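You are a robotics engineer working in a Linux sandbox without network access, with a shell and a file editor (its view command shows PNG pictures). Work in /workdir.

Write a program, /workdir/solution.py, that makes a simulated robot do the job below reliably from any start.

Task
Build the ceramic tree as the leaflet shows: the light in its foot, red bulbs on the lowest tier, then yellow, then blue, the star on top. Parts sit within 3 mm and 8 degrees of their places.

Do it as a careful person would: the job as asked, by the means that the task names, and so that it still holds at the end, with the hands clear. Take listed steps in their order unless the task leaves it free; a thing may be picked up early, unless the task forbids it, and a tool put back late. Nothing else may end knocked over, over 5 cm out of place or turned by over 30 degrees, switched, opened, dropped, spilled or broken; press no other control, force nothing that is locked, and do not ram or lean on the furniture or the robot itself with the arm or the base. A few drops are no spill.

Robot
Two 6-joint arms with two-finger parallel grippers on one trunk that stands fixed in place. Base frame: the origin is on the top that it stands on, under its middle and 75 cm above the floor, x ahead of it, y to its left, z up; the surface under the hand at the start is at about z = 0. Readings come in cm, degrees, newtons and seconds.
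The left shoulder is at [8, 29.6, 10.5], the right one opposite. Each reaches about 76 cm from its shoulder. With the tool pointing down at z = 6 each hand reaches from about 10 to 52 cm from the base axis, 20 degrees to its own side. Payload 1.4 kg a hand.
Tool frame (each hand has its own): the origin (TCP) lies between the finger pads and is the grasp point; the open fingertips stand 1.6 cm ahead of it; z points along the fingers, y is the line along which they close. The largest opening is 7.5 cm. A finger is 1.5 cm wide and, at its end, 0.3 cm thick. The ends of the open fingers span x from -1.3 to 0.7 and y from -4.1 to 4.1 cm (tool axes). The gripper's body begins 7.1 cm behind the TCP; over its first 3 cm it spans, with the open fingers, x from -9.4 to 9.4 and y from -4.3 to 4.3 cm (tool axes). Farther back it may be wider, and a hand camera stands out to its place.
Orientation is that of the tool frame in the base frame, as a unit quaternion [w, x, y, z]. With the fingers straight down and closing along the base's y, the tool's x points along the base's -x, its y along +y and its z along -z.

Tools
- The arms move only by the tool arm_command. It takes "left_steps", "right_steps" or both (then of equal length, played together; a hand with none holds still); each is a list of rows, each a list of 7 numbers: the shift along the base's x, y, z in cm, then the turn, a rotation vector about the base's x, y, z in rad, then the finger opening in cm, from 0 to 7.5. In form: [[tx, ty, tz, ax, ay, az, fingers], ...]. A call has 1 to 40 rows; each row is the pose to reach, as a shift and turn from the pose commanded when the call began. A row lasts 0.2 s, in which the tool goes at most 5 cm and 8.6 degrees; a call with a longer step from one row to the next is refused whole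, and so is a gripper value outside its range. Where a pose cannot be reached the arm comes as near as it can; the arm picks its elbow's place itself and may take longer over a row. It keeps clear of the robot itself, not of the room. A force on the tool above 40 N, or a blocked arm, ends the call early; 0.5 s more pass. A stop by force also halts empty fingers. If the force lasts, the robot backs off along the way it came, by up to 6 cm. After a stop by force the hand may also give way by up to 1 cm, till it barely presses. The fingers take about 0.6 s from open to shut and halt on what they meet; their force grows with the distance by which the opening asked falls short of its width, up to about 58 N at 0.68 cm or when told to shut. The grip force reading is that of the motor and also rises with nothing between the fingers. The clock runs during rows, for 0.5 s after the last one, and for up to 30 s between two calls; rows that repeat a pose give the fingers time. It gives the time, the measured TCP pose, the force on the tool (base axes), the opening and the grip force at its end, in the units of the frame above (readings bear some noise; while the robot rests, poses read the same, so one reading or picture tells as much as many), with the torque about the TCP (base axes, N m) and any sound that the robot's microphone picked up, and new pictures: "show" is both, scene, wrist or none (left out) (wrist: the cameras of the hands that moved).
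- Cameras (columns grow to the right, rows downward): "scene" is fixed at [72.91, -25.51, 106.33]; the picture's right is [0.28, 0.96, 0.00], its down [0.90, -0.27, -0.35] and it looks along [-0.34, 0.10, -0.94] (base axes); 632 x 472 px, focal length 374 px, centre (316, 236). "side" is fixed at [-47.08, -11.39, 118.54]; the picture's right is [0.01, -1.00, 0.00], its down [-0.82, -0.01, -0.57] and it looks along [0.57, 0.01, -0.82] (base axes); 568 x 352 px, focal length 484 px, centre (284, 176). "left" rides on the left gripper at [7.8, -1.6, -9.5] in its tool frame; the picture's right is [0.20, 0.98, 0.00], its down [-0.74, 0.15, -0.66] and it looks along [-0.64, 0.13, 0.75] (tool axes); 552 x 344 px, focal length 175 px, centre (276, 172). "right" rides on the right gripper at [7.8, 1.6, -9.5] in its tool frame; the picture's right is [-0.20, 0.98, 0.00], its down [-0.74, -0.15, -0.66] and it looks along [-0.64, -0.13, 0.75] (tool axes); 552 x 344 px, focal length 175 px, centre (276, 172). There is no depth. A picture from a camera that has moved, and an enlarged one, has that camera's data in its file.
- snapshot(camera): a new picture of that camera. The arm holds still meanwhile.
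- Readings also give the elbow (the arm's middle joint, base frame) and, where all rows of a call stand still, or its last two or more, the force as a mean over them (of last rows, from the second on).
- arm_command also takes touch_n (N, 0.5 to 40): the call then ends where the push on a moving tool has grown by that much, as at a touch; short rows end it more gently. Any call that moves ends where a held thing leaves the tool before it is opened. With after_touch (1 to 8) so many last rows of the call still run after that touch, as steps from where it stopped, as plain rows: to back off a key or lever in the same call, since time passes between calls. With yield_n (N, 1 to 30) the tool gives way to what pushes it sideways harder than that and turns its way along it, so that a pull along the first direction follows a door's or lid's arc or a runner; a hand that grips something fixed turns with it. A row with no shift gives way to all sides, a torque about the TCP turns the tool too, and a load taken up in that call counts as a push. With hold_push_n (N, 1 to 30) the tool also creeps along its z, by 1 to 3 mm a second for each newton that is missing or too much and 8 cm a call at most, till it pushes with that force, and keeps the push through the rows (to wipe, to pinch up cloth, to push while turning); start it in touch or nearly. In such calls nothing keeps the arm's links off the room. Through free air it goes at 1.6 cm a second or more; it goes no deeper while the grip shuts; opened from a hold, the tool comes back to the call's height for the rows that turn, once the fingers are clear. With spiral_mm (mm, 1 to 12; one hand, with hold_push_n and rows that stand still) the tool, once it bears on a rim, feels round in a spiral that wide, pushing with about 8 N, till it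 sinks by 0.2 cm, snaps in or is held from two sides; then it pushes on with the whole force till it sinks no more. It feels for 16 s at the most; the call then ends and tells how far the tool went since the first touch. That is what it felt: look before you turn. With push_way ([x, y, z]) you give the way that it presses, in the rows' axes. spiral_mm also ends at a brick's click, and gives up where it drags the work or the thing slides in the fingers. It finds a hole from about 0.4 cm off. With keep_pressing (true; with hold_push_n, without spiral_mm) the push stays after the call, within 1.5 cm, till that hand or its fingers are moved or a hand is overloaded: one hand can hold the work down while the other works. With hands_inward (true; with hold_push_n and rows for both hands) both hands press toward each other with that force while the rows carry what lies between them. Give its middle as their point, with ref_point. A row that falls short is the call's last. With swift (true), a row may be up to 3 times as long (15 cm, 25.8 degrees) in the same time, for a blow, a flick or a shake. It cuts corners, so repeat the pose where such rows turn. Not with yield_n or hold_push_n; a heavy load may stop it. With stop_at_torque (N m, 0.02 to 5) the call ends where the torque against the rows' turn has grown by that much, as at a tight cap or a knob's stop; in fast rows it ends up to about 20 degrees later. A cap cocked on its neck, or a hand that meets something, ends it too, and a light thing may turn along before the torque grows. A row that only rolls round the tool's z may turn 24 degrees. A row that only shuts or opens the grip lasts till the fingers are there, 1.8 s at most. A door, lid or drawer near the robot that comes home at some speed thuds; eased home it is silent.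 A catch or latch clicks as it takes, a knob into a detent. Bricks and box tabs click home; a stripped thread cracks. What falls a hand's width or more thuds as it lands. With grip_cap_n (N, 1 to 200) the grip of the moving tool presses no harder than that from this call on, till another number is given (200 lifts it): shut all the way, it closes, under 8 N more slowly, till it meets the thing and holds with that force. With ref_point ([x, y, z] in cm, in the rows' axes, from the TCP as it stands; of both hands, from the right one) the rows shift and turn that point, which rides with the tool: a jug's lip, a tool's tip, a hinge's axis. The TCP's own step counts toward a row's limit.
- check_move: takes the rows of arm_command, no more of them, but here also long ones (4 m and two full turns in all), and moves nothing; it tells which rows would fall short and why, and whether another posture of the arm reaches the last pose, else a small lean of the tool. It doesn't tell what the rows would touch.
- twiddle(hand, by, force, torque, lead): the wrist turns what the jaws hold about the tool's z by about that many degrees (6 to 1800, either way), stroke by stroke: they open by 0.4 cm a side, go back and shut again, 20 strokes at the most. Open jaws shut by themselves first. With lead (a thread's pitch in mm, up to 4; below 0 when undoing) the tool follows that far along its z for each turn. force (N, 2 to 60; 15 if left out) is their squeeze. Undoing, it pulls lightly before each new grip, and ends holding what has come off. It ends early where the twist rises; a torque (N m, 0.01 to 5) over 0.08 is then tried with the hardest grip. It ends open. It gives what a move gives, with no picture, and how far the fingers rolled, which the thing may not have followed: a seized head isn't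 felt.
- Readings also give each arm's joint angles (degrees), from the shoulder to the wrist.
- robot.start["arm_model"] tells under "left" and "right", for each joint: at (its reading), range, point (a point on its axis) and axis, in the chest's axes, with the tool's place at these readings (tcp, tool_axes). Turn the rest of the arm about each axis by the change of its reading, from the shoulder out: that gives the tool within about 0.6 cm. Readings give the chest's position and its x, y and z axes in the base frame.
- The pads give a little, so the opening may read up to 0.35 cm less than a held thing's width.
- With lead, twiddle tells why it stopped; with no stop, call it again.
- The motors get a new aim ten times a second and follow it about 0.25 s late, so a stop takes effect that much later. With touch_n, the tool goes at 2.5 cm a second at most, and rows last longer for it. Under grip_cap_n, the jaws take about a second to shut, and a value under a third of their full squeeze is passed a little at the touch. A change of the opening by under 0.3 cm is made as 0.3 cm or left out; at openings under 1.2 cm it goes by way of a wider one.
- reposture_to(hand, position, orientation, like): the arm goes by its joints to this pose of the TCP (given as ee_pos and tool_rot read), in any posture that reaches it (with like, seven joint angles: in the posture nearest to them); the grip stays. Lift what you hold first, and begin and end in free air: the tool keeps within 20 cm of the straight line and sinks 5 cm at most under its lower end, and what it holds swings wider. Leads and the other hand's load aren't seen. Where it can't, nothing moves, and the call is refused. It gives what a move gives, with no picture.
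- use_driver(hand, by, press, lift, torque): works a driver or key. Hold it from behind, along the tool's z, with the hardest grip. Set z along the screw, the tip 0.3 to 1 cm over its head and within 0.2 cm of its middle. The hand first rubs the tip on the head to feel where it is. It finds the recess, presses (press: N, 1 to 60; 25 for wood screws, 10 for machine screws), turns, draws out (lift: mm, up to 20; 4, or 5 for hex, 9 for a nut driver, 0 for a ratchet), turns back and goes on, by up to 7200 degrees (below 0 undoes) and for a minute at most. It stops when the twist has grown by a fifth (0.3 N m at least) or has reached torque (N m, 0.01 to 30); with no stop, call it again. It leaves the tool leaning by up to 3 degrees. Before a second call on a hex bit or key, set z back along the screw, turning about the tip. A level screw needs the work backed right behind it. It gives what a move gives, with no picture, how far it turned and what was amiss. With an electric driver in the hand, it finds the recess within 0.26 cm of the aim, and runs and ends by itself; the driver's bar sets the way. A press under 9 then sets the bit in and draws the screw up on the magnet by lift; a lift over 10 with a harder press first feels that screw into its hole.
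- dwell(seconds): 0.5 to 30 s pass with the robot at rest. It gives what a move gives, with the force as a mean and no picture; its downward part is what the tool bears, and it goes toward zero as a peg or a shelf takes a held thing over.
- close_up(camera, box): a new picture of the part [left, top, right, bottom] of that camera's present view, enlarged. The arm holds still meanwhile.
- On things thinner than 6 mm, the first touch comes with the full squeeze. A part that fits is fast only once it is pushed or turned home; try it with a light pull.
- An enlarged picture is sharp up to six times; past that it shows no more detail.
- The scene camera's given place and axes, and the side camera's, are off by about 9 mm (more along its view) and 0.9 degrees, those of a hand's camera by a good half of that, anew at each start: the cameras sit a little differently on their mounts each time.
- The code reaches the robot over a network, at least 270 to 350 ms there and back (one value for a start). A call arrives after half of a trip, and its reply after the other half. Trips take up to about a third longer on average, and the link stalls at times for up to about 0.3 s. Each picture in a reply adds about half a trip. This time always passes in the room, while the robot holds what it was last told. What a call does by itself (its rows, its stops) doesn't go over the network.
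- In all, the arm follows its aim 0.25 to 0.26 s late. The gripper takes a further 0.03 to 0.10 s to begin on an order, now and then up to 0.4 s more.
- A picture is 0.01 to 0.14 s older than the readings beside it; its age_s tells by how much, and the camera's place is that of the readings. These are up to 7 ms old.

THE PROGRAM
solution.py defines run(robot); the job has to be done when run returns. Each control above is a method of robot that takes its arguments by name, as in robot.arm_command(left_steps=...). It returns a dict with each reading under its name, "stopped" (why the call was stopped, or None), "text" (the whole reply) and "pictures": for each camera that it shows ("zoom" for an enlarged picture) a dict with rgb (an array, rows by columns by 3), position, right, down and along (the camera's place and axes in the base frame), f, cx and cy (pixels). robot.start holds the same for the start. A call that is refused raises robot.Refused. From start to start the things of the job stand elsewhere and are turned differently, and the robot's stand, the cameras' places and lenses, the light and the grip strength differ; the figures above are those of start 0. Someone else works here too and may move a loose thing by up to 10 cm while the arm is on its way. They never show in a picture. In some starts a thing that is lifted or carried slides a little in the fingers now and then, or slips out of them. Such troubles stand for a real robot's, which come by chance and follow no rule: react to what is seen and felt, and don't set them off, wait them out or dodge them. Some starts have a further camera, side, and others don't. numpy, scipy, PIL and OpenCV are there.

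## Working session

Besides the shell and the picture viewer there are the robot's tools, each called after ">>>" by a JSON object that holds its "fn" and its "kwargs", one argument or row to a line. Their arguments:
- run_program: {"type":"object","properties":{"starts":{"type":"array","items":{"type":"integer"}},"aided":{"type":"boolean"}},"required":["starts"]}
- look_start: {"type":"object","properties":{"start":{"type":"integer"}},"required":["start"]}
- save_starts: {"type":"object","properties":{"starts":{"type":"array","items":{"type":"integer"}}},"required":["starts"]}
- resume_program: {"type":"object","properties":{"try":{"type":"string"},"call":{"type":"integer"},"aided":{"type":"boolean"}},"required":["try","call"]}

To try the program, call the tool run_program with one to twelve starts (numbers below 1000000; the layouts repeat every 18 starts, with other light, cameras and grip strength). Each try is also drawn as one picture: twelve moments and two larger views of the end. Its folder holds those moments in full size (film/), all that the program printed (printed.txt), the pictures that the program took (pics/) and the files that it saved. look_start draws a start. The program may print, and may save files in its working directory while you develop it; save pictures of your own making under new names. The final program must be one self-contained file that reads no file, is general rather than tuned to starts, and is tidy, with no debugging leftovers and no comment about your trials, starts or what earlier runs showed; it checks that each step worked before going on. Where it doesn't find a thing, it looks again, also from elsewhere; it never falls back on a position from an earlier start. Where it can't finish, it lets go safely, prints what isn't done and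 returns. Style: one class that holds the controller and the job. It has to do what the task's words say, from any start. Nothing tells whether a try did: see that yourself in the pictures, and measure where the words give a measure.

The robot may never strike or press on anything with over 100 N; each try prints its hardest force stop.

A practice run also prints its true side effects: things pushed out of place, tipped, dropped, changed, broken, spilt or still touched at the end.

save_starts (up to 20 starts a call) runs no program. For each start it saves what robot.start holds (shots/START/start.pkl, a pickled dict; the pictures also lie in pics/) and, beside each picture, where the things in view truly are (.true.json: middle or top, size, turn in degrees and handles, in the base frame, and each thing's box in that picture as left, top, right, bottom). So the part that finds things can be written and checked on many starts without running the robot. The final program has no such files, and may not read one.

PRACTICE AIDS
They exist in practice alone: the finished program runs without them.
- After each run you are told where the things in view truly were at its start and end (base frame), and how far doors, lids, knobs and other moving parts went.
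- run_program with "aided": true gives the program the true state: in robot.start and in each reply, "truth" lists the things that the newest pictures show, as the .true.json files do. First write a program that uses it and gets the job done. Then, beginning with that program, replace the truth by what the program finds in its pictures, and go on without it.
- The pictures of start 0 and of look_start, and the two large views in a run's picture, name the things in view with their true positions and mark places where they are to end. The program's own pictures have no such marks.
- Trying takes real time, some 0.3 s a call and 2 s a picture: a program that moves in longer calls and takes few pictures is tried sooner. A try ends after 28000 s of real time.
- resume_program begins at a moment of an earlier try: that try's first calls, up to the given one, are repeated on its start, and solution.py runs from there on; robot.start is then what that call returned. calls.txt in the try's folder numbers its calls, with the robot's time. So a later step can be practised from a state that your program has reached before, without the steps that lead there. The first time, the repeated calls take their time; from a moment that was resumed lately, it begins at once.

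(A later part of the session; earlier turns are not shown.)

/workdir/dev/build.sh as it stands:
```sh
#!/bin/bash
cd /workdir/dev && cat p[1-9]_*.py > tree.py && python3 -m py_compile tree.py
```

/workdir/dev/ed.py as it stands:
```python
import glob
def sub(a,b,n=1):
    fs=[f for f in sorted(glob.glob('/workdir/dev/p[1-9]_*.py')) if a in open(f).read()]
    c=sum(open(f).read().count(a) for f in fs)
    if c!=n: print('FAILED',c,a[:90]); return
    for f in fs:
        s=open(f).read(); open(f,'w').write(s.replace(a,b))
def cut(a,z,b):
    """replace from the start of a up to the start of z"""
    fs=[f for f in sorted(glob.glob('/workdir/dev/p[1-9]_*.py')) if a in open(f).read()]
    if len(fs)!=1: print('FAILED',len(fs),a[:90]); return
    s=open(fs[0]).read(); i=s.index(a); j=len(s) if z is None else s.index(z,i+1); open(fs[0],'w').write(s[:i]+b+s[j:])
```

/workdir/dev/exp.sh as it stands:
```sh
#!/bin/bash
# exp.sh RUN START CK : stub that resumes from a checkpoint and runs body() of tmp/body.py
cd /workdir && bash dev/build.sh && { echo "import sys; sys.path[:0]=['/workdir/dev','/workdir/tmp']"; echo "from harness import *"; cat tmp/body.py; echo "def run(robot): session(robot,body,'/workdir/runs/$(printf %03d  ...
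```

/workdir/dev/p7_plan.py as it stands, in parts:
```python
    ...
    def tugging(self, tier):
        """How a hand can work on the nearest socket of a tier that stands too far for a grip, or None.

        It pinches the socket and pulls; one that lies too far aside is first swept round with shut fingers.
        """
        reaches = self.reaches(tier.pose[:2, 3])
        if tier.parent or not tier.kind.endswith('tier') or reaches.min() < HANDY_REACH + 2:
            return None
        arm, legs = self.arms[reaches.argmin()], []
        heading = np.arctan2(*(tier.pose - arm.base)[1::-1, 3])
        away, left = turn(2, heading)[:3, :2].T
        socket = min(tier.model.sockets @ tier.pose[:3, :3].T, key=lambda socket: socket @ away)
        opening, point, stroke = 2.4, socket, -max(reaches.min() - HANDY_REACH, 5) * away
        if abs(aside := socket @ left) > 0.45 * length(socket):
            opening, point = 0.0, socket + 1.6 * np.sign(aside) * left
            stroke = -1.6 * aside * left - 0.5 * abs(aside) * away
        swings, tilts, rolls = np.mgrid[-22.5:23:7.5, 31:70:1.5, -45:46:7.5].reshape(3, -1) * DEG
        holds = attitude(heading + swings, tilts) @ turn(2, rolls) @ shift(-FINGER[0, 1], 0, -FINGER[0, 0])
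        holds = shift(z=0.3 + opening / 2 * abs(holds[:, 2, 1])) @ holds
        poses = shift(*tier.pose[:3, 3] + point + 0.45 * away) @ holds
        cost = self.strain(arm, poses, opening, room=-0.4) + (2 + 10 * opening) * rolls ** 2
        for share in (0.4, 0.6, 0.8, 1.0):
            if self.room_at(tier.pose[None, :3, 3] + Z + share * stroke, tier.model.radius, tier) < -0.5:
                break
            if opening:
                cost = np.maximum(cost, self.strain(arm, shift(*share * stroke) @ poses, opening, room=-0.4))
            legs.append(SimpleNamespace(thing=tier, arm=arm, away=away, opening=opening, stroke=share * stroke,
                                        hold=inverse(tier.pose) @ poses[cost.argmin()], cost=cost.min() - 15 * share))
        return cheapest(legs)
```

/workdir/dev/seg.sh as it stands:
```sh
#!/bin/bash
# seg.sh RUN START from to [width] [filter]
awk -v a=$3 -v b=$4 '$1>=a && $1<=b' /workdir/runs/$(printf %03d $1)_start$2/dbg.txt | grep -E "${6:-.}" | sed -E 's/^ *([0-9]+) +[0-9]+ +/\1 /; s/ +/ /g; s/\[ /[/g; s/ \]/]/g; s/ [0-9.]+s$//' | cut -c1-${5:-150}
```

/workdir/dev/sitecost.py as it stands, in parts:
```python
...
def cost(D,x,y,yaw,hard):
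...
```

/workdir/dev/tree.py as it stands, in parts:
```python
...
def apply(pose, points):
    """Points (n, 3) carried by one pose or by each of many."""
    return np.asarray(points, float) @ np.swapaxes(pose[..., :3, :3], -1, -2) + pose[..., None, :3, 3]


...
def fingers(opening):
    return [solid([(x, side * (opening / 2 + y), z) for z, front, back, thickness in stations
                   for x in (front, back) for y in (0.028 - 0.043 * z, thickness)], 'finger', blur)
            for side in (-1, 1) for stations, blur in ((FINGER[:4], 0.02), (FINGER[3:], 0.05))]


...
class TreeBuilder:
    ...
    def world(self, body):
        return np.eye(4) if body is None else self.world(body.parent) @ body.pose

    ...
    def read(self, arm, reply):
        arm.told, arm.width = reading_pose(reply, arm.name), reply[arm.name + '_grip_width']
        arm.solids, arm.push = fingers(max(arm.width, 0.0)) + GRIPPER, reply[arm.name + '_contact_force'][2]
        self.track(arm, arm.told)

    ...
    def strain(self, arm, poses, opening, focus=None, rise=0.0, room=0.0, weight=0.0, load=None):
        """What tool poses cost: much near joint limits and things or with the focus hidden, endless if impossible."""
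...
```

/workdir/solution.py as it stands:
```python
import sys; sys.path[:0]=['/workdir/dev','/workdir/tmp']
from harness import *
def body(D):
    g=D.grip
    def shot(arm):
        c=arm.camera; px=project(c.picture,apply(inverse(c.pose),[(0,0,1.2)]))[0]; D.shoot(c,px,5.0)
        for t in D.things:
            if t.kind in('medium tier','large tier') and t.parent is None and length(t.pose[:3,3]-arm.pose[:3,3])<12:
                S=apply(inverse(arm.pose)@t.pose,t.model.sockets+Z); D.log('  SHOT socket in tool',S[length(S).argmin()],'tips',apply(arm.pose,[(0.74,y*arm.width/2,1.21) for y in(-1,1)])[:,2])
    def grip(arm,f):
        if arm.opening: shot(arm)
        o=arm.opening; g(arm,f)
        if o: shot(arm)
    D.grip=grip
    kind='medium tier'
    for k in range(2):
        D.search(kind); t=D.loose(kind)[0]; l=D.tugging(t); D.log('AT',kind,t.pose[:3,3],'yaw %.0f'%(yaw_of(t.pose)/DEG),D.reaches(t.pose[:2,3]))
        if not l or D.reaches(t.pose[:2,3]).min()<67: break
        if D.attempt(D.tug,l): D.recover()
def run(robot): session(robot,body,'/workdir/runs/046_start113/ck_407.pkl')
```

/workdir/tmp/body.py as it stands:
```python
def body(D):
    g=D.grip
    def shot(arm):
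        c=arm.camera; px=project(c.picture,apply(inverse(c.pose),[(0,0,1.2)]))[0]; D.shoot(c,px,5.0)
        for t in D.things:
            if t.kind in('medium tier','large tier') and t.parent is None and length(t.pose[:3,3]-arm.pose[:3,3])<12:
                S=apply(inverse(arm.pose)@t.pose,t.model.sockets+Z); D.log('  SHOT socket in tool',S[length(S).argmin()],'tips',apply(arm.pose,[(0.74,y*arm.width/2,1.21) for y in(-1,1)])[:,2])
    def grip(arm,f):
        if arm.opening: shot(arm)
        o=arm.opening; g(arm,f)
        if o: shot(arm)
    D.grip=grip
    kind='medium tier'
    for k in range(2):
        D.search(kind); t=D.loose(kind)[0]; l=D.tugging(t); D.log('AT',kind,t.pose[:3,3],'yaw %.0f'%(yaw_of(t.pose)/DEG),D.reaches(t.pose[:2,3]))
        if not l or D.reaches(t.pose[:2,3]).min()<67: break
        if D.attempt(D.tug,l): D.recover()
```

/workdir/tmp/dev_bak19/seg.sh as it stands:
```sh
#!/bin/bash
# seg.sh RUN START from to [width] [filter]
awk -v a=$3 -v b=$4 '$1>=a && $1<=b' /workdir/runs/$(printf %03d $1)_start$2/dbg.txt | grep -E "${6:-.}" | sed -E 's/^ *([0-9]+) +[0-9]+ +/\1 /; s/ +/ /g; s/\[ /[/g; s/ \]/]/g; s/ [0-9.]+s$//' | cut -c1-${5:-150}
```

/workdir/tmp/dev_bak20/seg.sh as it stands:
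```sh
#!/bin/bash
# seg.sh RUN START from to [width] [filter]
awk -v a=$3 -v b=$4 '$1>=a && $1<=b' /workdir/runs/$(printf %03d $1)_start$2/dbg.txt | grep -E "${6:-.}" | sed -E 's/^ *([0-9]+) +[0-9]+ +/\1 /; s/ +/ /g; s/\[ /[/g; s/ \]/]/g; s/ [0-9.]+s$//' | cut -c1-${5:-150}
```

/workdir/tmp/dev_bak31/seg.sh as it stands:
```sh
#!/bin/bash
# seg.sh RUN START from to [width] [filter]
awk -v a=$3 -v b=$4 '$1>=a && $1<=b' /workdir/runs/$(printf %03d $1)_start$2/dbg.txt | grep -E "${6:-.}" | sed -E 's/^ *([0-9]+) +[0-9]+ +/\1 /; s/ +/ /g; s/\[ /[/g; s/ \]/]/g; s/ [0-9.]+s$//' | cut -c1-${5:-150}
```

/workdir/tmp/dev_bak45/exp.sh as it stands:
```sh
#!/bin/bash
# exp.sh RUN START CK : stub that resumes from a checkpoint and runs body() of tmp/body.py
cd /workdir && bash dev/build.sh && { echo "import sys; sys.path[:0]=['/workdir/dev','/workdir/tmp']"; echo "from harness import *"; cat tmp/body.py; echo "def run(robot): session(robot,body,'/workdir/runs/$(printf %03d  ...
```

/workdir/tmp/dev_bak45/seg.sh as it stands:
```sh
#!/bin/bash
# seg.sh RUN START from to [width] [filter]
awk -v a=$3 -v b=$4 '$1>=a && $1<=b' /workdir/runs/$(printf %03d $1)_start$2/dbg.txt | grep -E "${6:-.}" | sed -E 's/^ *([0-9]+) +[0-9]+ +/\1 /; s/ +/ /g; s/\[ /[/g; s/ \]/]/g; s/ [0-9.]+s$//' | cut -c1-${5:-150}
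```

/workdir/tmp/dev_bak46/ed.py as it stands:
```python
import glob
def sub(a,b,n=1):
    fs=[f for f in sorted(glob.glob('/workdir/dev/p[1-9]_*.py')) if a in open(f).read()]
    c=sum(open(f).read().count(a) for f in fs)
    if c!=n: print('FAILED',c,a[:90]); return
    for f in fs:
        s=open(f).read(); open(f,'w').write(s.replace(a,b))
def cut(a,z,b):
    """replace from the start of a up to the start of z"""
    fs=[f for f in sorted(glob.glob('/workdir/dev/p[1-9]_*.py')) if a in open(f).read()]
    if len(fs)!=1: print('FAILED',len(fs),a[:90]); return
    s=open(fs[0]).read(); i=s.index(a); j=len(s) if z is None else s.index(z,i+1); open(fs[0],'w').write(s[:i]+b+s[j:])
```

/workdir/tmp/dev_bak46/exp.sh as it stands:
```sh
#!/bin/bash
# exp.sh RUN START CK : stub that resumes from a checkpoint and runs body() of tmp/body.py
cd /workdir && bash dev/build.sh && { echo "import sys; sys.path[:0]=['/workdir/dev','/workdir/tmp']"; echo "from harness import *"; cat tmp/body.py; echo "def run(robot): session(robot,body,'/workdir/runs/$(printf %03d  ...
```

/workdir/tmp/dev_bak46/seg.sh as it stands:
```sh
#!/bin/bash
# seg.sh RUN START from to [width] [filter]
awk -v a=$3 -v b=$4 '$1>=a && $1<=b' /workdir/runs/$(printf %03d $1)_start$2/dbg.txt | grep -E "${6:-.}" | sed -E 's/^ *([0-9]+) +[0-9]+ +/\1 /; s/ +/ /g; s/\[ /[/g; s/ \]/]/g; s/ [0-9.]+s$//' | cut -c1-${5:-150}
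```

View /workdir/tmp/m.png

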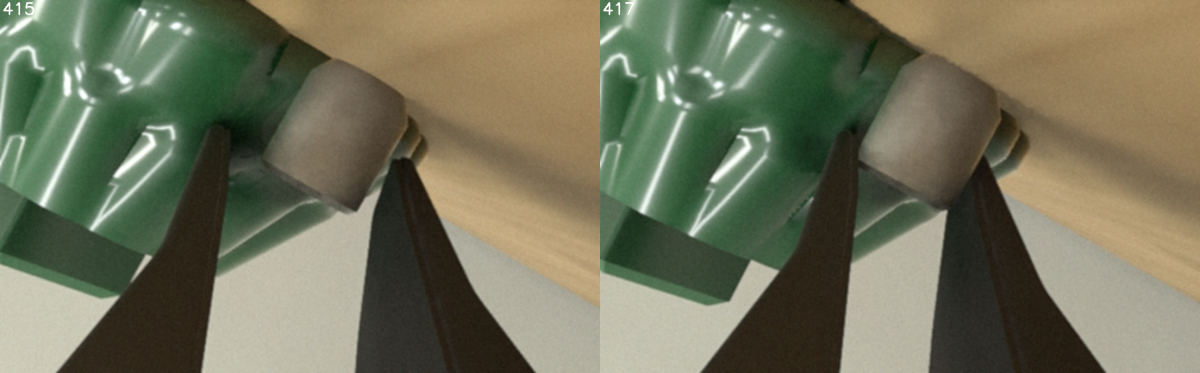

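```bash
cd /workdir; python3 - <<'E'
s=open('tmp/body.py').read()
s=s.replace("    D.grip=grip\n","""    D.grip=grip
    fo=D.follow
    def follow(arm,path,free=True,**k):
        if len(path)==8 and not free and sys._getframe(1).f_code.co_name=='tug':
            for i in (0,2,4,6,7):
                fo(arm,np.array([arm.joints,path[i]]),False)
                D.log('  STEP',i,'cam z %.2f'%D.world(arm.camera)[2,3],'tips',apply(arm.pose,[(0.74,y*arm.width/2,1.21) for y in(-1,1)])[:,2],'joint miss',(arm.joints-path[i])/DEG)
        else: fo(arm,path,free,**k)
    D.follow=follow
""").replace("range(2):","range(1):")
open('tmp/body.py','w').write(s)
E
bash dev/exp.sh 46 113 407
```

```text
(no output)
```

>>> {"fn": "resume_program", "kwargs": {
  "try": "046_start113",
  "call": 407
}}

```text
start 113: the program ran to its end; ended at 766 s after 19 calls; force stops 0; side effects: none; picture: runs/049_start113/film.png
truly, at the start (base frame, cm): tree foot middle [58.1, 7.3, 2.8], turned 82.0 degrees; battery light middle [42.7, -18.7, 1.3], turned 138.0 degrees; large tree tier middle [79.3, -15.6, 3.0], turned 14.0 degrees; red peg bulb middle [32.8, -13.8, 1.9], turned -128.0 degrees; red peg bulb middle [21.4, -7.9, 1.9], turned -111.0 degrees; red peg bulb middle [30.2, -9.0, 1.9], turned 7.0 degrees; red peg bulb middle [42.6, 9.6, 1.9], turned 137.0 degrees; medium tree tier middle [80.2, 11.1, 2.8], turned 131.0 degrees; yellow peg bulb middle [32.6, 11.5, 1.9], turned -29.0 degrees; yellow peg bulb middle [49.5, -14.4, 1.9], turned 44.0 degrees; yellow peg bulb middle [53.0, -3.2, 1.9], turned 25.0 degrees; yellow peg bulb middle [47.0, -3.3, 1.9], turned -171.0 degrees; small tree tier middle [24.9, 22.0, 2.6], turned -92.0 degrees; blue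 peg bulb middle [56.7, 17.7, 1.9], turned -151.0 degrees; blue peg bulb middle [58.1, -15.0, 1.9], turned -67.0 degrees; blue peg bulb middle [14.1, 4.4, 1.9], turned -134.0 degrees
truly, at the end (base frame, cm): tree foot middle [32.3, -23.9, 2.8], turned 1.0 degrees; large tree tier middle [32.3, -23.9, 7.0], turned 2.0 degrees; red peg bulb middle [27.5, -29.1, 6.6], turned -172.0 degrees; red peg bulb middle [37.6, -28.8, 6.6], turned 160.0 degrees; red peg bulb middle [37.2, -18.7, 6.6], turned 35.0 degrees; red peg bulb middle [27.1, -19.0, 6.6], turned 49.0 degrees; medium tree tier middle [67.4, 13.1, 2.8], turned 148.0 degrees; yellow peg bulb middle [32.6, 11.5, 1.9], turned -29.0 degrees; yellow peg bulb middle [48.5, -15.1, 0.6], turned 107.0 degrees; yellow peg bulb middle [53.0, -3.2, 1.9], turned 25.0 degrees; yellow peg bulb middle [47.0, -3.3, 1.9], turned -171.0 degrees; small tree tier middle [24.9, 22.0, 2.6], turned -92.0 degrees; blue peg bulb middle [56.7, 17.7, 1.9], turned -151.0 degrees; blue peg bulb middle [58.0, -17.4, 0.6], turned -5.0 degrees; blue peg bulb middle [14.1, 4.4, 1.9], turned -134.0 degrees; blue peg bulb middle [9.2, 12.0, 1.9], turned 67.0 degrees
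```

```bash
cd /workdir; bash dev/seg.sh 49 113 0 999 130 "PLAN|MISHAP|grip|follow|TEXT|Error|slide|SHOT|AT|STEP" | head -24
```

```text
407 AT medium tier [79.48 9.9 -0.] yaw 54 [76.36 82.86]
407 PLAN tug medium tier [79.48 9.9 -0.] 2.4 [-13.85 3.79 -0.] cost -3.5
408 follow [39.68 -15.55 -36.76] miss [-0.03 -0.03 0.57] F [-4. 1. 0.] w 2.4
410 follow [0.06 0.01 -0.54] miss [-0.08 -0.07 -0.06] F [-2. 0. -0.] w 2.4
412 follow [1.83 -0.36 -2.4] miss [-0.01 -0.15 0.16] F [-4. -0. 0.] w 2.4
414 follow [-0.02 0.17 -1.81] miss [0.18 -0.16 1.43] F [-1. 0. 5.] w 2.4
414 STEP 0 cam z 1.27 tips [1.36 0.53] joint miss [0.07 -0.94 -0.7 0.68 0.55 -0.65]
415 follow [0.43 -0.01 -1.43] miss [0.11 -0.25 1.51] F [-2. 1. 4.] w 2.4
415 STEP 2 cam z 1.35 tips [1.44 0.62] joint miss [-0.09 -1.05 -0.73 0.92 0.28 -0.5]
416 follow [0.5 0.09 -1.51] miss [0.08 -0.24 1.54] F [-4. 1. 2.] w 2.4
416 STEP 4 cam z 1.32 tips [1.47 0.65] joint miss [-0.05 -1.39 0.11 0.13 0.41 -0.43]
417 follow [0.52 0.07 -1.54] miss [0.07 -0.17 1.53] F [-4. 1. 3.] w 2.4
417 STEP 6 cam z 1.37 tips [1.46 0.64] joint miss [-0.01 -1.17 -0.49 0.79 0.42 -0.36]
418 follow [0.23 0.09 -1.53] miss [0.12 -0.27 1.59] F [-6. 2. 4.] w 2.4
418 STEP 7 cam z 1.32 tips [1.52 0.7] joint miss [-0.1 -1.35 0.05 0.03 0.37 -0.19]
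419 SHOT socket in tool [1.05 0.38 0.7] tips [1.54 0.73]
420 grip -> 1.59 25.7
421 SHOT socket in tool [1.13 0.4 0.57] tips [1.42 0.88]
423 follow [-13.88 3.8 0.48] miss [0.57 -0.43 0.1] F [3. -0. 0.] w 1.43
425 follow [0. -0. 6.] miss [-0.15 0.01 -1.1] F [-2. 0. -1.] w 2.43
```

```bash
cd /workdir/dev; python3 - <<'E'
from ed import *
sub("""        cost = self.strain(arm, poses, opening, room=-0.4) + (2 + 10 * opening) * rolls ** 2
""","""        cost = self.strain(arm, poses, opening, room=-0.4) + (2 + 10 * opening) * rolls ** 2
        cost[(poses @ arm.camera.pose)[:, 2, 3] < 1.7] = np.inf
""")
sub("""        It pinches the socket and pulls; one that lies too far aside is first swept round with shut fingers.
""","""        It pinches the socket and pulls; one that lies too far aside is first swept round with shut fingers.
        The hand is rolled as far as it takes to keep its camera off the table.
""")
E
cd ..; python3 - <<'E'
s=open('tmp/body.py').read()
a=s.index("    fo=D.follow"); b=s.index("    kind='medium tier'")
s=s[:a]+s[b:]
open('tmp/body.py','w').write(s)
E
bash dev/exp.sh 46 113 422; sed -n '/def tugging/,$p' dev/p7_plan.py
```

```text
    def tugging(self, tier):
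        """How a hand can work on the nearest socket of a tier that stands too far for a grip, or None.

        It pinches the socket and pulls; one that lies too far aside is first swept round with shut fingers.
        The hand is rolled as far as it takes to keep its camera off the table.
        """
        reaches = self.reaches(tier.pose[:2, 3])
        if tier.parent or not tier.kind.endswith('tier') or reaches.min() < HANDY_REACH + 2:
            return None
        arm, legs = self.arms[reaches.argmin()], []
        heading = np.arctan2(*(tier.pose - arm.base)[1::-1, 3])
        away, left = turn(2, heading)[:3, :2].T
        socket = min(tier.model.sockets @ tier.pose[:3, :3].T, key=lambda socket: socket @ away)
        opening, point, stroke = 2.4, socket, -max(reaches.min() - HANDY_REACH, 5) * away
        if abs(aside := socket @ left) > 0.45 * length(socket):
            opening, point = 0.0, socket + 1.6 * np.sign(aside) * left
            stroke = -1.6 * aside * left - 0.5 * abs(aside) * away
        swings, tilts, rolls = np.mgrid[-22.5:23:7.5, 31:70:1.5, -45:46:7.5].reshape(3, -1) * DEG
        holds = attitude(heading + swings, tilts) @ turn(2, rolls) @ shift(-FINGER[0, 1], 0, -FINGER[0, 0])
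        holds = shift(z=0.3 + opening / 2 * abs(holds[:, 2, 1])) @ holds
        poses = shift(*tier.pose[:3, 3] + point + 0.45 * away) @ holds
        cost = self.strain(arm, poses, opening, room=-0.4) + (2 + 10 * opening) * rolls ** 2
        cost[(poses @ arm.camera.pose)[:, 2, 3] < 1.7] = np.inf
        for share in (0.4, 0.6, 0.8, 1.0):
            if self.room_at(tier.pose[None, :3, 3] + Z + share * stroke, tier.model.radius, tier) < -0.5:
                break
            if opening:
                cost = np.maximum(cost, self.strain(arm, shift(*share * stroke) @ poses, opening, room=-0.4))
            legs.append(SimpleNamespace(thing=tier, arm=arm, away=away, opening=opening, stroke=share * stroke,
                                        hold=inverse(tier.pose) @ poses[cost.argmin()], cost=cost.min() - 15 * share))
        return cheapest(legs)
```

```bash
cd /workdir; cat solution.py; cat tmp/body.py; ls runs | tail -5
```

```text
import sys; sys.path[:0]=['/workdir/dev','/workdir/tmp']
from harness import *
def body(D):
    g=D.grip
    def shot(arm):
        c=arm.camera; px=project(c.picture,apply(inverse(c.pose),[(0,0,1.2)]))[0]; D.shoot(c,px,5.0)
        for t in D.things:
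            if t.kind in('medium tier','large tier') and t.parent is None and length(t.pose[:3,3]-arm.pose[:3,3])<12:
                S=apply(inverse(arm.pose)@t.pose,t.model.sockets+Z); D.log('  SHOT socket in tool',S[length(S).argmin()],'tips',apply(arm.pose,[(0.74,y*arm.width/2,1.21) for y in(-1,1)])[:,2])
    def grip(arm,f):
        if arm.opening: shot(arm)
        o=arm.opening; g(arm,f)
        if o: shot(arm)
    D.grip=grip
    kind='medium tier'
    for k in range(1):
        D.search(kind); t=D.loose(kind)[0]; l=D.tugging(t); D.log('AT',kind,t.pose[:3,3],'yaw %.0f'%(yaw_of(t.pose)/DEG),D.reaches(t.pose[:2,3]))
        if not l or D.reaches(t.pose[:2,3]).min()<67: break
        if D.attempt(D.tug,l): D.recover()
def run(robot): session(robot,body,'/workdir/runs/046_start113/ck_422.pkl')
def body(D):
    g=D.grip
    def shot(arm):
        c=arm.camera; px=project(c.picture,apply(inverse(c.pose),[(0,0,1.2)]))[0]; D.shoot(c,px,5.0)
        for t in D.things:
            if t.kind in('medium tier','large tier') and t.parent is None and length(t.pose[:3,3]-arm.pose[:3,3])<12:
                S=apply(inverse(arm.pose)@t.pose,t.model.sockets+Z); D.log('  SHOT socket in tool',S[length(S).argmin()],'tips',apply(arm.pose,[(0.74,y*arm.width/2,1.21) for y in(-1,1)])[:,2])
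    def grip(arm,f):
        if arm.opening: shot(arm)
        o=arm.opening; g(arm,f)
        if o: shot(arm)
    D.grip=grip
    kind='medium tier'
    for k in range(1):
        D.search(kind); t=D.loose(kind)[0]; l=D.tugging(t); D.log('AT',kind,t.pose[:3,3],'yaw %.0f'%(yaw_of(t.pose)/DEG),D.reaches(t.pose[:2,3]))
        if not l or D.reaches(t.pose[:2,3]).min()<67: break
        if D.attempt(D.tug,l): D.recover()
046_start131
046_start132
047_start113
048_start113
049_start113
```

```bash
cd /workdir; cat dev/p7_plan.py dev/p8_hands.py
```

```text
    # ------------------------------------------------------------ planning

    @staticmethod
    def turns_for(pose, period):
        """The turns about its own axis at which a part at a pose can be gripped."""
        return np.arange(0, 2 * np.pi - DEG, np.pi if pose[2, 2] < 0.9 else period or TURNS[1])

    def grips(self, part, poses, gape, focus):
        """The cost of having the hand on a part at some poses, by arm, tilt and pose."""
        tools = grasp(part, poses, TILTS.reshape(-1, *(poses.ndim - 2) * [1]))
        return np.array([self.strain(arm, tools, part.width + gape, focus, part.depth + 3, weight=part.weight)
                         for arm in self.arms])

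    def stations(self, part, host, poses, seat=None):
        """Poses at one place where a part may be put; at each it may be turned in all the ways that look alike."""
        final = seat is not None
        turns = TURNS[::6] if final and part.period else self.turns_for(poses[0], part.period)
        seats = poses[:, None] @ turn(2, turns)
        places = self.world(host) @ seats
        focus = places[0, 0, :3, 3] + Z * (part.depth + 0.3) if host and part.radius < 2.5 else None
        costs = np.max([self.grips(part, places @ turn(2, key * part.period), part.parting if final else GAPE, focus)
                        .min(-1) for key in range(part.keys if final else 1)], 0)
        if host:
            # A peg is ill judged when seen end on, a wider part when seen level.
            tilts = TILTS[:, None] / DEG
            costs += 3 * np.exp(-((tilts + 39) / 18) ** 2) if part.pegged else np.maximum(abs(tilts) - 46, 0)
        return [SimpleNamespace(host=host, seats=seats[k], seat=seat, focus=focus, costs=costs[..., k],
                                onward=0.0 if final else np.inf) for k in range(len(poses))]

    def seatings(self, arm, station):
        """The cost of each way in which the part can be turned at a station, held as it is."""
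        part = arm.held.model
        poses = shift(z=0.4) @ self.world(station.host) @ station.seats @ inverse(arm.held.pose)
        return self.strain(arm, poses, part.width + part.parting, station.focus, part.depth + 1.5, weight=part.weight)

    def room_at(self, spots, radius, moving):
        """The room that a moving thing of some radius would have around it at some spots."""
        obstacles = [(self.world(thing), thing.solids) for thing in self.things if thing is not moving]
        obstacles += [(np.eye(4), STAND)] + [(arm.frames[0], LIMBS[0]) for arm in self.arms]
        return np.min([gaps(spots[:, None], np.zeros(1), *pair, radius + 6) for pair in obstacles], 0) - radius

    def free_spots(self, radius, moving):
        """Bare places of the table among those where things have stood, with the room around each."""
        spots = GROUND[self.on_table(GROUND, radius + 2)]
        edges = ConvexHull(self.places).equations
        spots = spots[(spots[:, :2] @ edges[:, :2].T + edges[:, 2]).max(1) < 2]
        room = self.room_at(spots, radius, moving)
        return spots[room > 1.5, :2], room[room > 1.5]

    def reaches(self, spots):
        """For each arm how far some spots on the table lie from its base."""
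        return np.array([length(spots - arm.base[:2, 3]) for arm in self.arms])

    def unhandiness(self, spots):
        """For each arm how ill some spots suit it to work at: too near, too far or too close to the stand."""
        return ((self.reaches(spots) - 35) / 5.5) ** 2 + (np.maximum(28 - length(spots), 0) / 4) ** 2

    def stops(self, thing):
        """Places where a part may wait to be taken in another way or by the other hand."""
        part, board, stops = thing.model, self.one('board'), []
        if board and part.pegged:
            others = np.array([self.world(other)[:3, 3] for other in self.things if other not in (thing, board)])
            for hole in shift(*board.model.holes[::2].T, BOARD_TOP - part.depth):
                if length(others - (board.pose @ hole)[:3, 3]).min() > 3:
                    stops += self.stations(part, board, hole[None])
        if len(part.lays):
            spots, room = self.free_spots(max(part.radius, 3.0), thing)
            costs = np.array([(1, 0), (0, 1), (1, 1)]) @ self.unhandiness(spots) - room * (1 + part.radius / 5)
            for k in np.unique(np.argsort(costs)[:, :2]):
                stops += self.stations(part, None, shift(*spots[k]) @ part.lays)
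        return stops

    def first_grips(self, thing):
        """The cost of taking a part where it is, by arm and tilt; past failures shuffle the choice."""
        pose, part = self.world(thing), thing.model
        costs = self.grips(part, pose @ turn(2, self.turns_for(pose, part.period)), GAPE, self.top_of(thing)).min(-1)
        return costs + thing.failures * (1 + 2 * self.dice.random(costs.shape))

    def legs(self, thing, stations):
        """For each station the cheapest way of bringing a part there."""
        if thing.parent in self.arms:
            ways = [(self.seatings(thing.parent, station).min(), thing.parent, None) for station in stations]
        else:
            totals = self.first_grips(thing) + [station.costs for station in stations]
            best = [np.unravel_index(total.argmin(), total.shape) for total in totals]
            ways = [(total.min(), self.arms[arm], TILTS[tilt]) for total, (arm, tilt) in zip(totals, best)]
        return [SimpleNamespace(thing=thing, station=station, cost=cost + station.onward, arm=arm, tilt=tilt)
                for station, (cost, arm, tilt) in zip(stations, ways)]

    def plan(self, things, goals):
        """The first leg of the cheapest way from one of some parts to one of some stations, or None.

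        A part that has failed to go in as it is held is put down first.
        """
        direct = cheapest(leg for thing in things for leg in self.legs(thing, goals))
        stuck = things[0].parent in self.arms and things[0].failures > 1
        if direct and direct.cost < 2 * LEG and not stuck:
            return direct
        stops = self.stops(things[0])
        for _ in range(3):
            ahead = np.min([station.costs + station.onward for station in goals + stops], 0)
            for stop in stops:
                stop.onward = LEG + (stop.costs + ahead).min()
        relayed = cheapest(leg for thing in things for leg in self.legs(thing, stops)) if stops else None
        return relayed if relayed and stuck else cheapest((direct, relayed))

    def tugging(self, tier):
        """How a hand can work on the nearest socket of a tier that stands too far for a grip, or None.

        It pinches the socket and pulls; one that lies too far aside is first swept round with shut fingers.
        The hand is rolled as far as it takes to keep its camera off the table.
        """
        reaches = self.reaches(tier.pose[:2, 3])
        if tier.parent or not tier.kind.endswith('tier') or reaches.min() < HANDY_REACH + 2:
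            return None
        arm, legs = self.arms[reaches.argmin()], []
        heading = np.arctan2(*(tier.pose - arm.base)[1::-1, 3])
        away, left = turn(2, heading)[:3, :2].T
        socket = min(tier.model.sockets @ tier.pose[:3, :3].T, key=lambda socket: socket @ away)
        opening, point, stroke = 2.4, socket, -max(reaches.min() - HANDY_REACH, 5) * away
        if abs(aside := socket @ left) > 0.45 * length(socket):
            opening, point = 0.0, socket + 1.6 * np.sign(aside) * left
            stroke = -1.6 * aside * left - 0.5 * abs(aside) * away
        swings, tilts, rolls = np.mgrid[-22.5:23:7.5, 31:70:1.5, -45:46:7.5].reshape(3, -1) * DEG
        holds = attitude(heading + swings, tilts) @ turn(2, rolls) @ shift(-FINGER[0, 1], 0, -FINGER[0, 0])
        holds = shift(z=0.3 + opening / 2 * abs(holds[:, 2, 1])) @ holds
        poses = shift(*tier.pose[:3, 3] + point + 0.45 * away) @ holds
        cost = self.strain(arm, poses, opening, room=-0.4) + (2 + 10 * opening) * rolls ** 2
        cost[(poses @ arm.camera.pose)[:, 2, 3] < 1.7] = np.inf
        for share in (0.4, 0.6, 0.8, 1.0):
            if self.room_at(tier.pose[None, :3, 3] + Z + share * stroke, tier.model.radius, tier) < -0.5:
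                break
            if opening:
                cost = np.maximum(cost, self.strain(arm, shift(*share * stroke) @ poses, opening, room=-0.4))
            legs.append(SimpleNamespace(thing=tier, arm=arm, away=away, opening=opening, stroke=share * stroke,
                                        hold=inverse(tier.pose) @ poses[cost.argmin()], cost=cost.min() - 15 * share))
        return cheapest(legs)
    # ------------------------------------------------------------ picking and placing

    def steer(self, arm, move, goal, look, tolerance):
        """Moves to the pose that goal() gives and corrects by sight till the tool is there."""
        for attempt in range(7):
            if length(twist_of(inverse(arm.pose) @ goal())[:3]) > 40 * DEG:
                break
            move(arm, goal())
            if not look():
                raise RuntimeError(f'the {arm.name} hand has lost sight of its work')
            miss = goal()[:3, 3] - arm.pose[:3, 3]
            if length(miss[:2]) < tolerance + 0.02 * attempt and abs(miss[2]) < 0.12 + tolerance + 0.04 * attempt:
                return
        self.relax(arm)
        raise RuntimeError(f'the {arm.name} arm does not come to its aim')

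    def pick(self, arm, thing, tilt):
        """Takes a part, lifts it and sees how it sits in the fingers."""
        part, opening = thing.model, min(7.5, thing.model.width + GAPE)

        def look():
            return self.look(arm, [thing], self.outline_points(thing), 1.2)

        for attempt in range(3):
            pose = self.world(thing)
            turns = self.turns_for(pose, part.period)
            poses = grasp(part, pose @ turn(2, turns), tilt)
            cost = self.strain(arm, poses, opening, self.top_of(thing), 3)
            cost += 0.3 * Rotation.from_matrix((inverse(arm.pose) @ poses)[:, :3, :3]).magnitude()
            if not np.isfinite(cost.min()):
                raise RuntimeError(f'the {thing.kind} cannot be gripped that way')
            self.nudge(thing, turns[cost.argmin()] * np.eye(6)[2])
            above = self.highest(arm, poses[cost.argmin()], 6)
            if attempt and length(twist_of(inverse(arm.pose) @ above) * (8, 8, 8, 1, 1, 1)) < 2.5:
                break
            self.travel(arm, above, opening)
            if not self.look(arm, [thing]) and not look():
                self.lose(thing)
                self.look(arm, [])
                raise RuntimeError(f'the {thing.kind} is not where it was')
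        clear = self.top_of(thing)[2] - above[2, 3] + 7.4
        for move, height, tolerance in ((self.slide, clear, 0.3), (self.alight, 0.0, 0.13)):
            self.steer(arm, move, lambda: self.highest(arm, grasp(part, self.world(thing), tilt), height), look,
                       tolerance)
        self.grip(arm, part.force)
        if not -0.5 < arm.width - part.width < 0.2 + 0.1 * part.width:
            self.release(arm, opening)
            raise RuntimeError(f'the fingers have missed the {thing.kind}')
        self.take_over(arm, thing)
        self.lift(arm, 6)
        look()

    def tug(self, leg):
        """Swivels or pulls a far tier by a socket of its rim."""
        arm, tier = leg.arm, leg.thing
        for _ in range(2):
            self.travel(arm, shift(*3 * Z - 4 * leg.away) @ tier.pose @ leg.hold, leg.opening)
            if not self.look(arm, [tier]):
                self.lose(tier)
                raise RuntimeError(f'the {tier.kind} is not where it was')
            if (fresh := self.tugging(tier)) and fresh.arm is arm and fresh.opening == leg.opening:
                leg = fresh
        self.steer(arm, self.slide, lambda: shift(*0.5 * Z - 2.2 * leg.away) @ tier.pose @ leg.hold,
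                   lambda: self.look(arm, [tier], self.outline_points(tier), 1.2) or True, 0.2)
        advances = shift(*np.outer(leg.away, np.linspace(-2.2, 0, 8))) @ shift(z=-0.5 * leg.opening)
        self.follow(arm, solve_joints(arm.base, advances @ tier.pose @ leg.hold), free=False)
        self.attempt(self.grip, arm, 30)
        if arm.width > leg.opening - 1.4:
            self.attempt(self.slide, arm, shift(*0.2 * leg.opening * Z + leg.stroke) @ arm.pose, 0.8, False)
        self.release(arm, leg.opening)
        self.lift(arm, 6)
        self.lose(tier)
        self.look(arm, [])

    def put(self, arm, station):
        """Brings the held part to a station, lets it go and sees that it sits; one let go aslant is sought anew."""
        thing, part, host = arm.held, arm.held.model, station.host
        keyed, error = part.keys > 1 and station.seat is not None, np.zeros(3)
        for attempt in range(8 if keyed else 5):
            if keyed or not attempt:
                seat = self.approach(arm, station, not attempt)
            height, push = self.lower(arm, host, seat, error)
            allowed = 0.45 - 0.05 * max(push, 0) if part.pegged else 0.2 + 0.1 * part.depth
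            if height < (allowed + 0.03 * attempt if host else 1.0):
                break
            self.lift(arm, 1.2)
            self.loosen(thing, slack(part, 2, 0.04))
            error = np.r_[self.dice.normal(size=2) * 0.05 * (attempt // part.keys), 0]
            if keyed:
                self.nudge(thing, part.period * np.eye(6)[2])
            elif part.pegged and height > part.depth - 0.4:
                error[:2] += self.misjudged(arm, height - part.depth + 0.07, attempt)
        else:
            raise RuntimeError(f'the {thing.kind} does not go into its place')
        self.hand_over(thing, host, seat)
        self.release(arm, part.width + part.parting)
        self.lift(arm, part.height - part.grip + 2)
        if 0.5 < seat[2, 2] < 0.9:
            return self.lose(thing)
        self.confirm(arm, thing, seat)
        thing.seat = station.seat

    def misjudged(self, arm, excess, attempt):
        """A guess at the eye's error, after a peg has met the rim by some excess higher than it was seen.

        The error lies along the line of sight; where that is level, the guesses go to and fro.
        """
        ray = self.world(arm.held)[:3, 3] - self.world(arm.camera)[:3, 3]
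        way, slope = np.split(ray / length(ray[:2]), [2])
        felt = np.clip(-excess * slope / (slope ** 2 + 0.15), -0.2, 0.2)
        return way * (felt + (-1) ** attempt * (0.2 + 0.15 * (attempt // 2)) * np.exp(-(slope / 0.4) ** 2))

    def approach(self, arm, station, first):
        """Brings the held part over a station, turned the handiest way; gives its seat there."""
        thing, part, host = arm.held, arm.held.model, station.host
        depth = part.depth if host else 0.0
        cost = self.seatings(arm, station)
        if not np.isfinite(cost.min()):
            raise RuntimeError(f'the {thing.kind} cannot be put down as it is held')
        seat = station.seats[cost.argmin()]
        if host and first and part.radius > 2.5:
            self.look_past(arm, host, shift(z=depth + 4) @ self.world(host) @ seat @ inverse(thing.pose))
        self.travel(arm, self.highest(arm, self.world(host) @ seat @ inverse(thing.pose), depth + 4))
        if host:
            self.behold(arm, self.work(thing, host), self.work_points(thing, host, seat))
        return seat

    def look_past(self, arm, host, pose):
        """Sees the host from a place beside a pose over it, where the wide part in the hand doesn't hide it."""
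        camera, part = arm.camera, arm.held.model
        offsets = np.concatenate([turn(2, TURNS[::2])[:, :3, 0] * (part.radius + room) for room in (2, 5, 9)])
        dips = np.array([0, 20])[:, None] * DEG
        poses = shift(*offsets.T) @ pose @ turn(1, dips)
        marks = apply(inverse(poses @ camera.pose), self.outline_points(host)[::5])
        hand = [(self.relation(camera, body)[0], body.solids) for body in (arm, arm.held)]
        free = cast(np.zeros(3), marks.reshape(-1, 3), hand)[0].reshape(marks.shape[:-1]) > length(marks)
        shown = free & in_frame(camera.picture, project(camera.picture, marks), 15)
        cost = self.strain(arm, poses, part.width, room=1.0, load=arm.held) + 0.3 * length(offsets) + 8 * dips
        cost -= 20 * shown.mean(-1)
        cost[shown.mean(-1) < 0.35] = np.inf
        if np.isfinite(cost.min()):
            self.travel(arm, poses.reshape(-1, 4, 4)[cost.argmin()])
            self.behold(arm, [host, arm.held], np.vstack([self.outline_points(host), self.outline_points(arm.held)]))

    def behold(self, arm, targets, points):
        """Makes sure of the held part and of its host, which is sought anew if it has gone."""
        if self.look(arm, targets, points, 3) or self.look(arm, targets):
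            return
        if len(targets) > 1 and self.look(arm, targets[1:]):
            self.refind(targets[0])
        raise RuntimeError(f'the {arm.name} hand does not see its work')

    @staticmethod
    def work(thing, host):
        """What has to show while a part is steered; a wide one hides its host."""
        return [host, thing] if host and thing.model.radius < 2.5 else [thing]

    def work_points(self, thing, host, seat):
        """What a picture has to hold while a part is steered to a seat."""
        around = apply(self.world(host) @ seat, [(x, y, thing.model.depth) for x in (-3, 3) for y in (-3, 3)])
        return np.vstack([self.outline_points(thing), around])

    def lower(self, arm, host, seat, error):
        """Steers the held part over a seat, allowing for an error of the eye, and lowers it.

        Gives the height above the seat at which it has come to a stand, and the force that it has met with.
        """
        thing = arm.held
        depth = thing.model.depth if host else 0.0

        def look():
            return self.look(arm, self.work(thing, host), self.work_points(thing, host, seat), 1.2) or host is None

        def height():
            return self.world(thing)[2, 3] - (self.world(host) @ seat)[2, 3]

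        def hover():
            return shift(*Z * (depth + 0.45) - error) @ self.world(host) @ seat @ inverse(thing.pose)

        self.steer(arm, self.alight if host else self.slide, hover, look, 0.07 if host else 0.5)
        self.probe(thing, host, seat, 'aligned')
        unloaded = arm.push
        self.slide(arm, shift(z=-height() - (0.2 if host else 0.5)) @ arm.pose, 0.3, free=False)
        if 0.3 < height() < depth - 0.55:
            self.slide(arm, shift(z=-height() - 0.5) @ arm.pose, 0.3, free=False)
        self.probe(thing, host, seat, 'down')
        return height(), arm.push - unloaded

    def confirm(self, arm, thing, seat):
        """Sees that a part just let go of sits where it should."""
        if not self.look(arm, [thing], self.outline_points(thing), 2) and not self.inspect(thing):
            self.lose(thing)
            raise RuntimeError(f'the {thing.kind} has not stayed in its place')
        self.probe(thing, thing.parent, seat, 'released')
        offset = twist_of(inverse(thing.pose) @ seat)
        if length(offset[:2]) > 7 * DEG or length(offset[3:]) > (0.4 if thing.parent else 1.0):
            raise RuntimeError(f'the {thing.kind} does not sit right')
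        self.pin(thing, seat)
```

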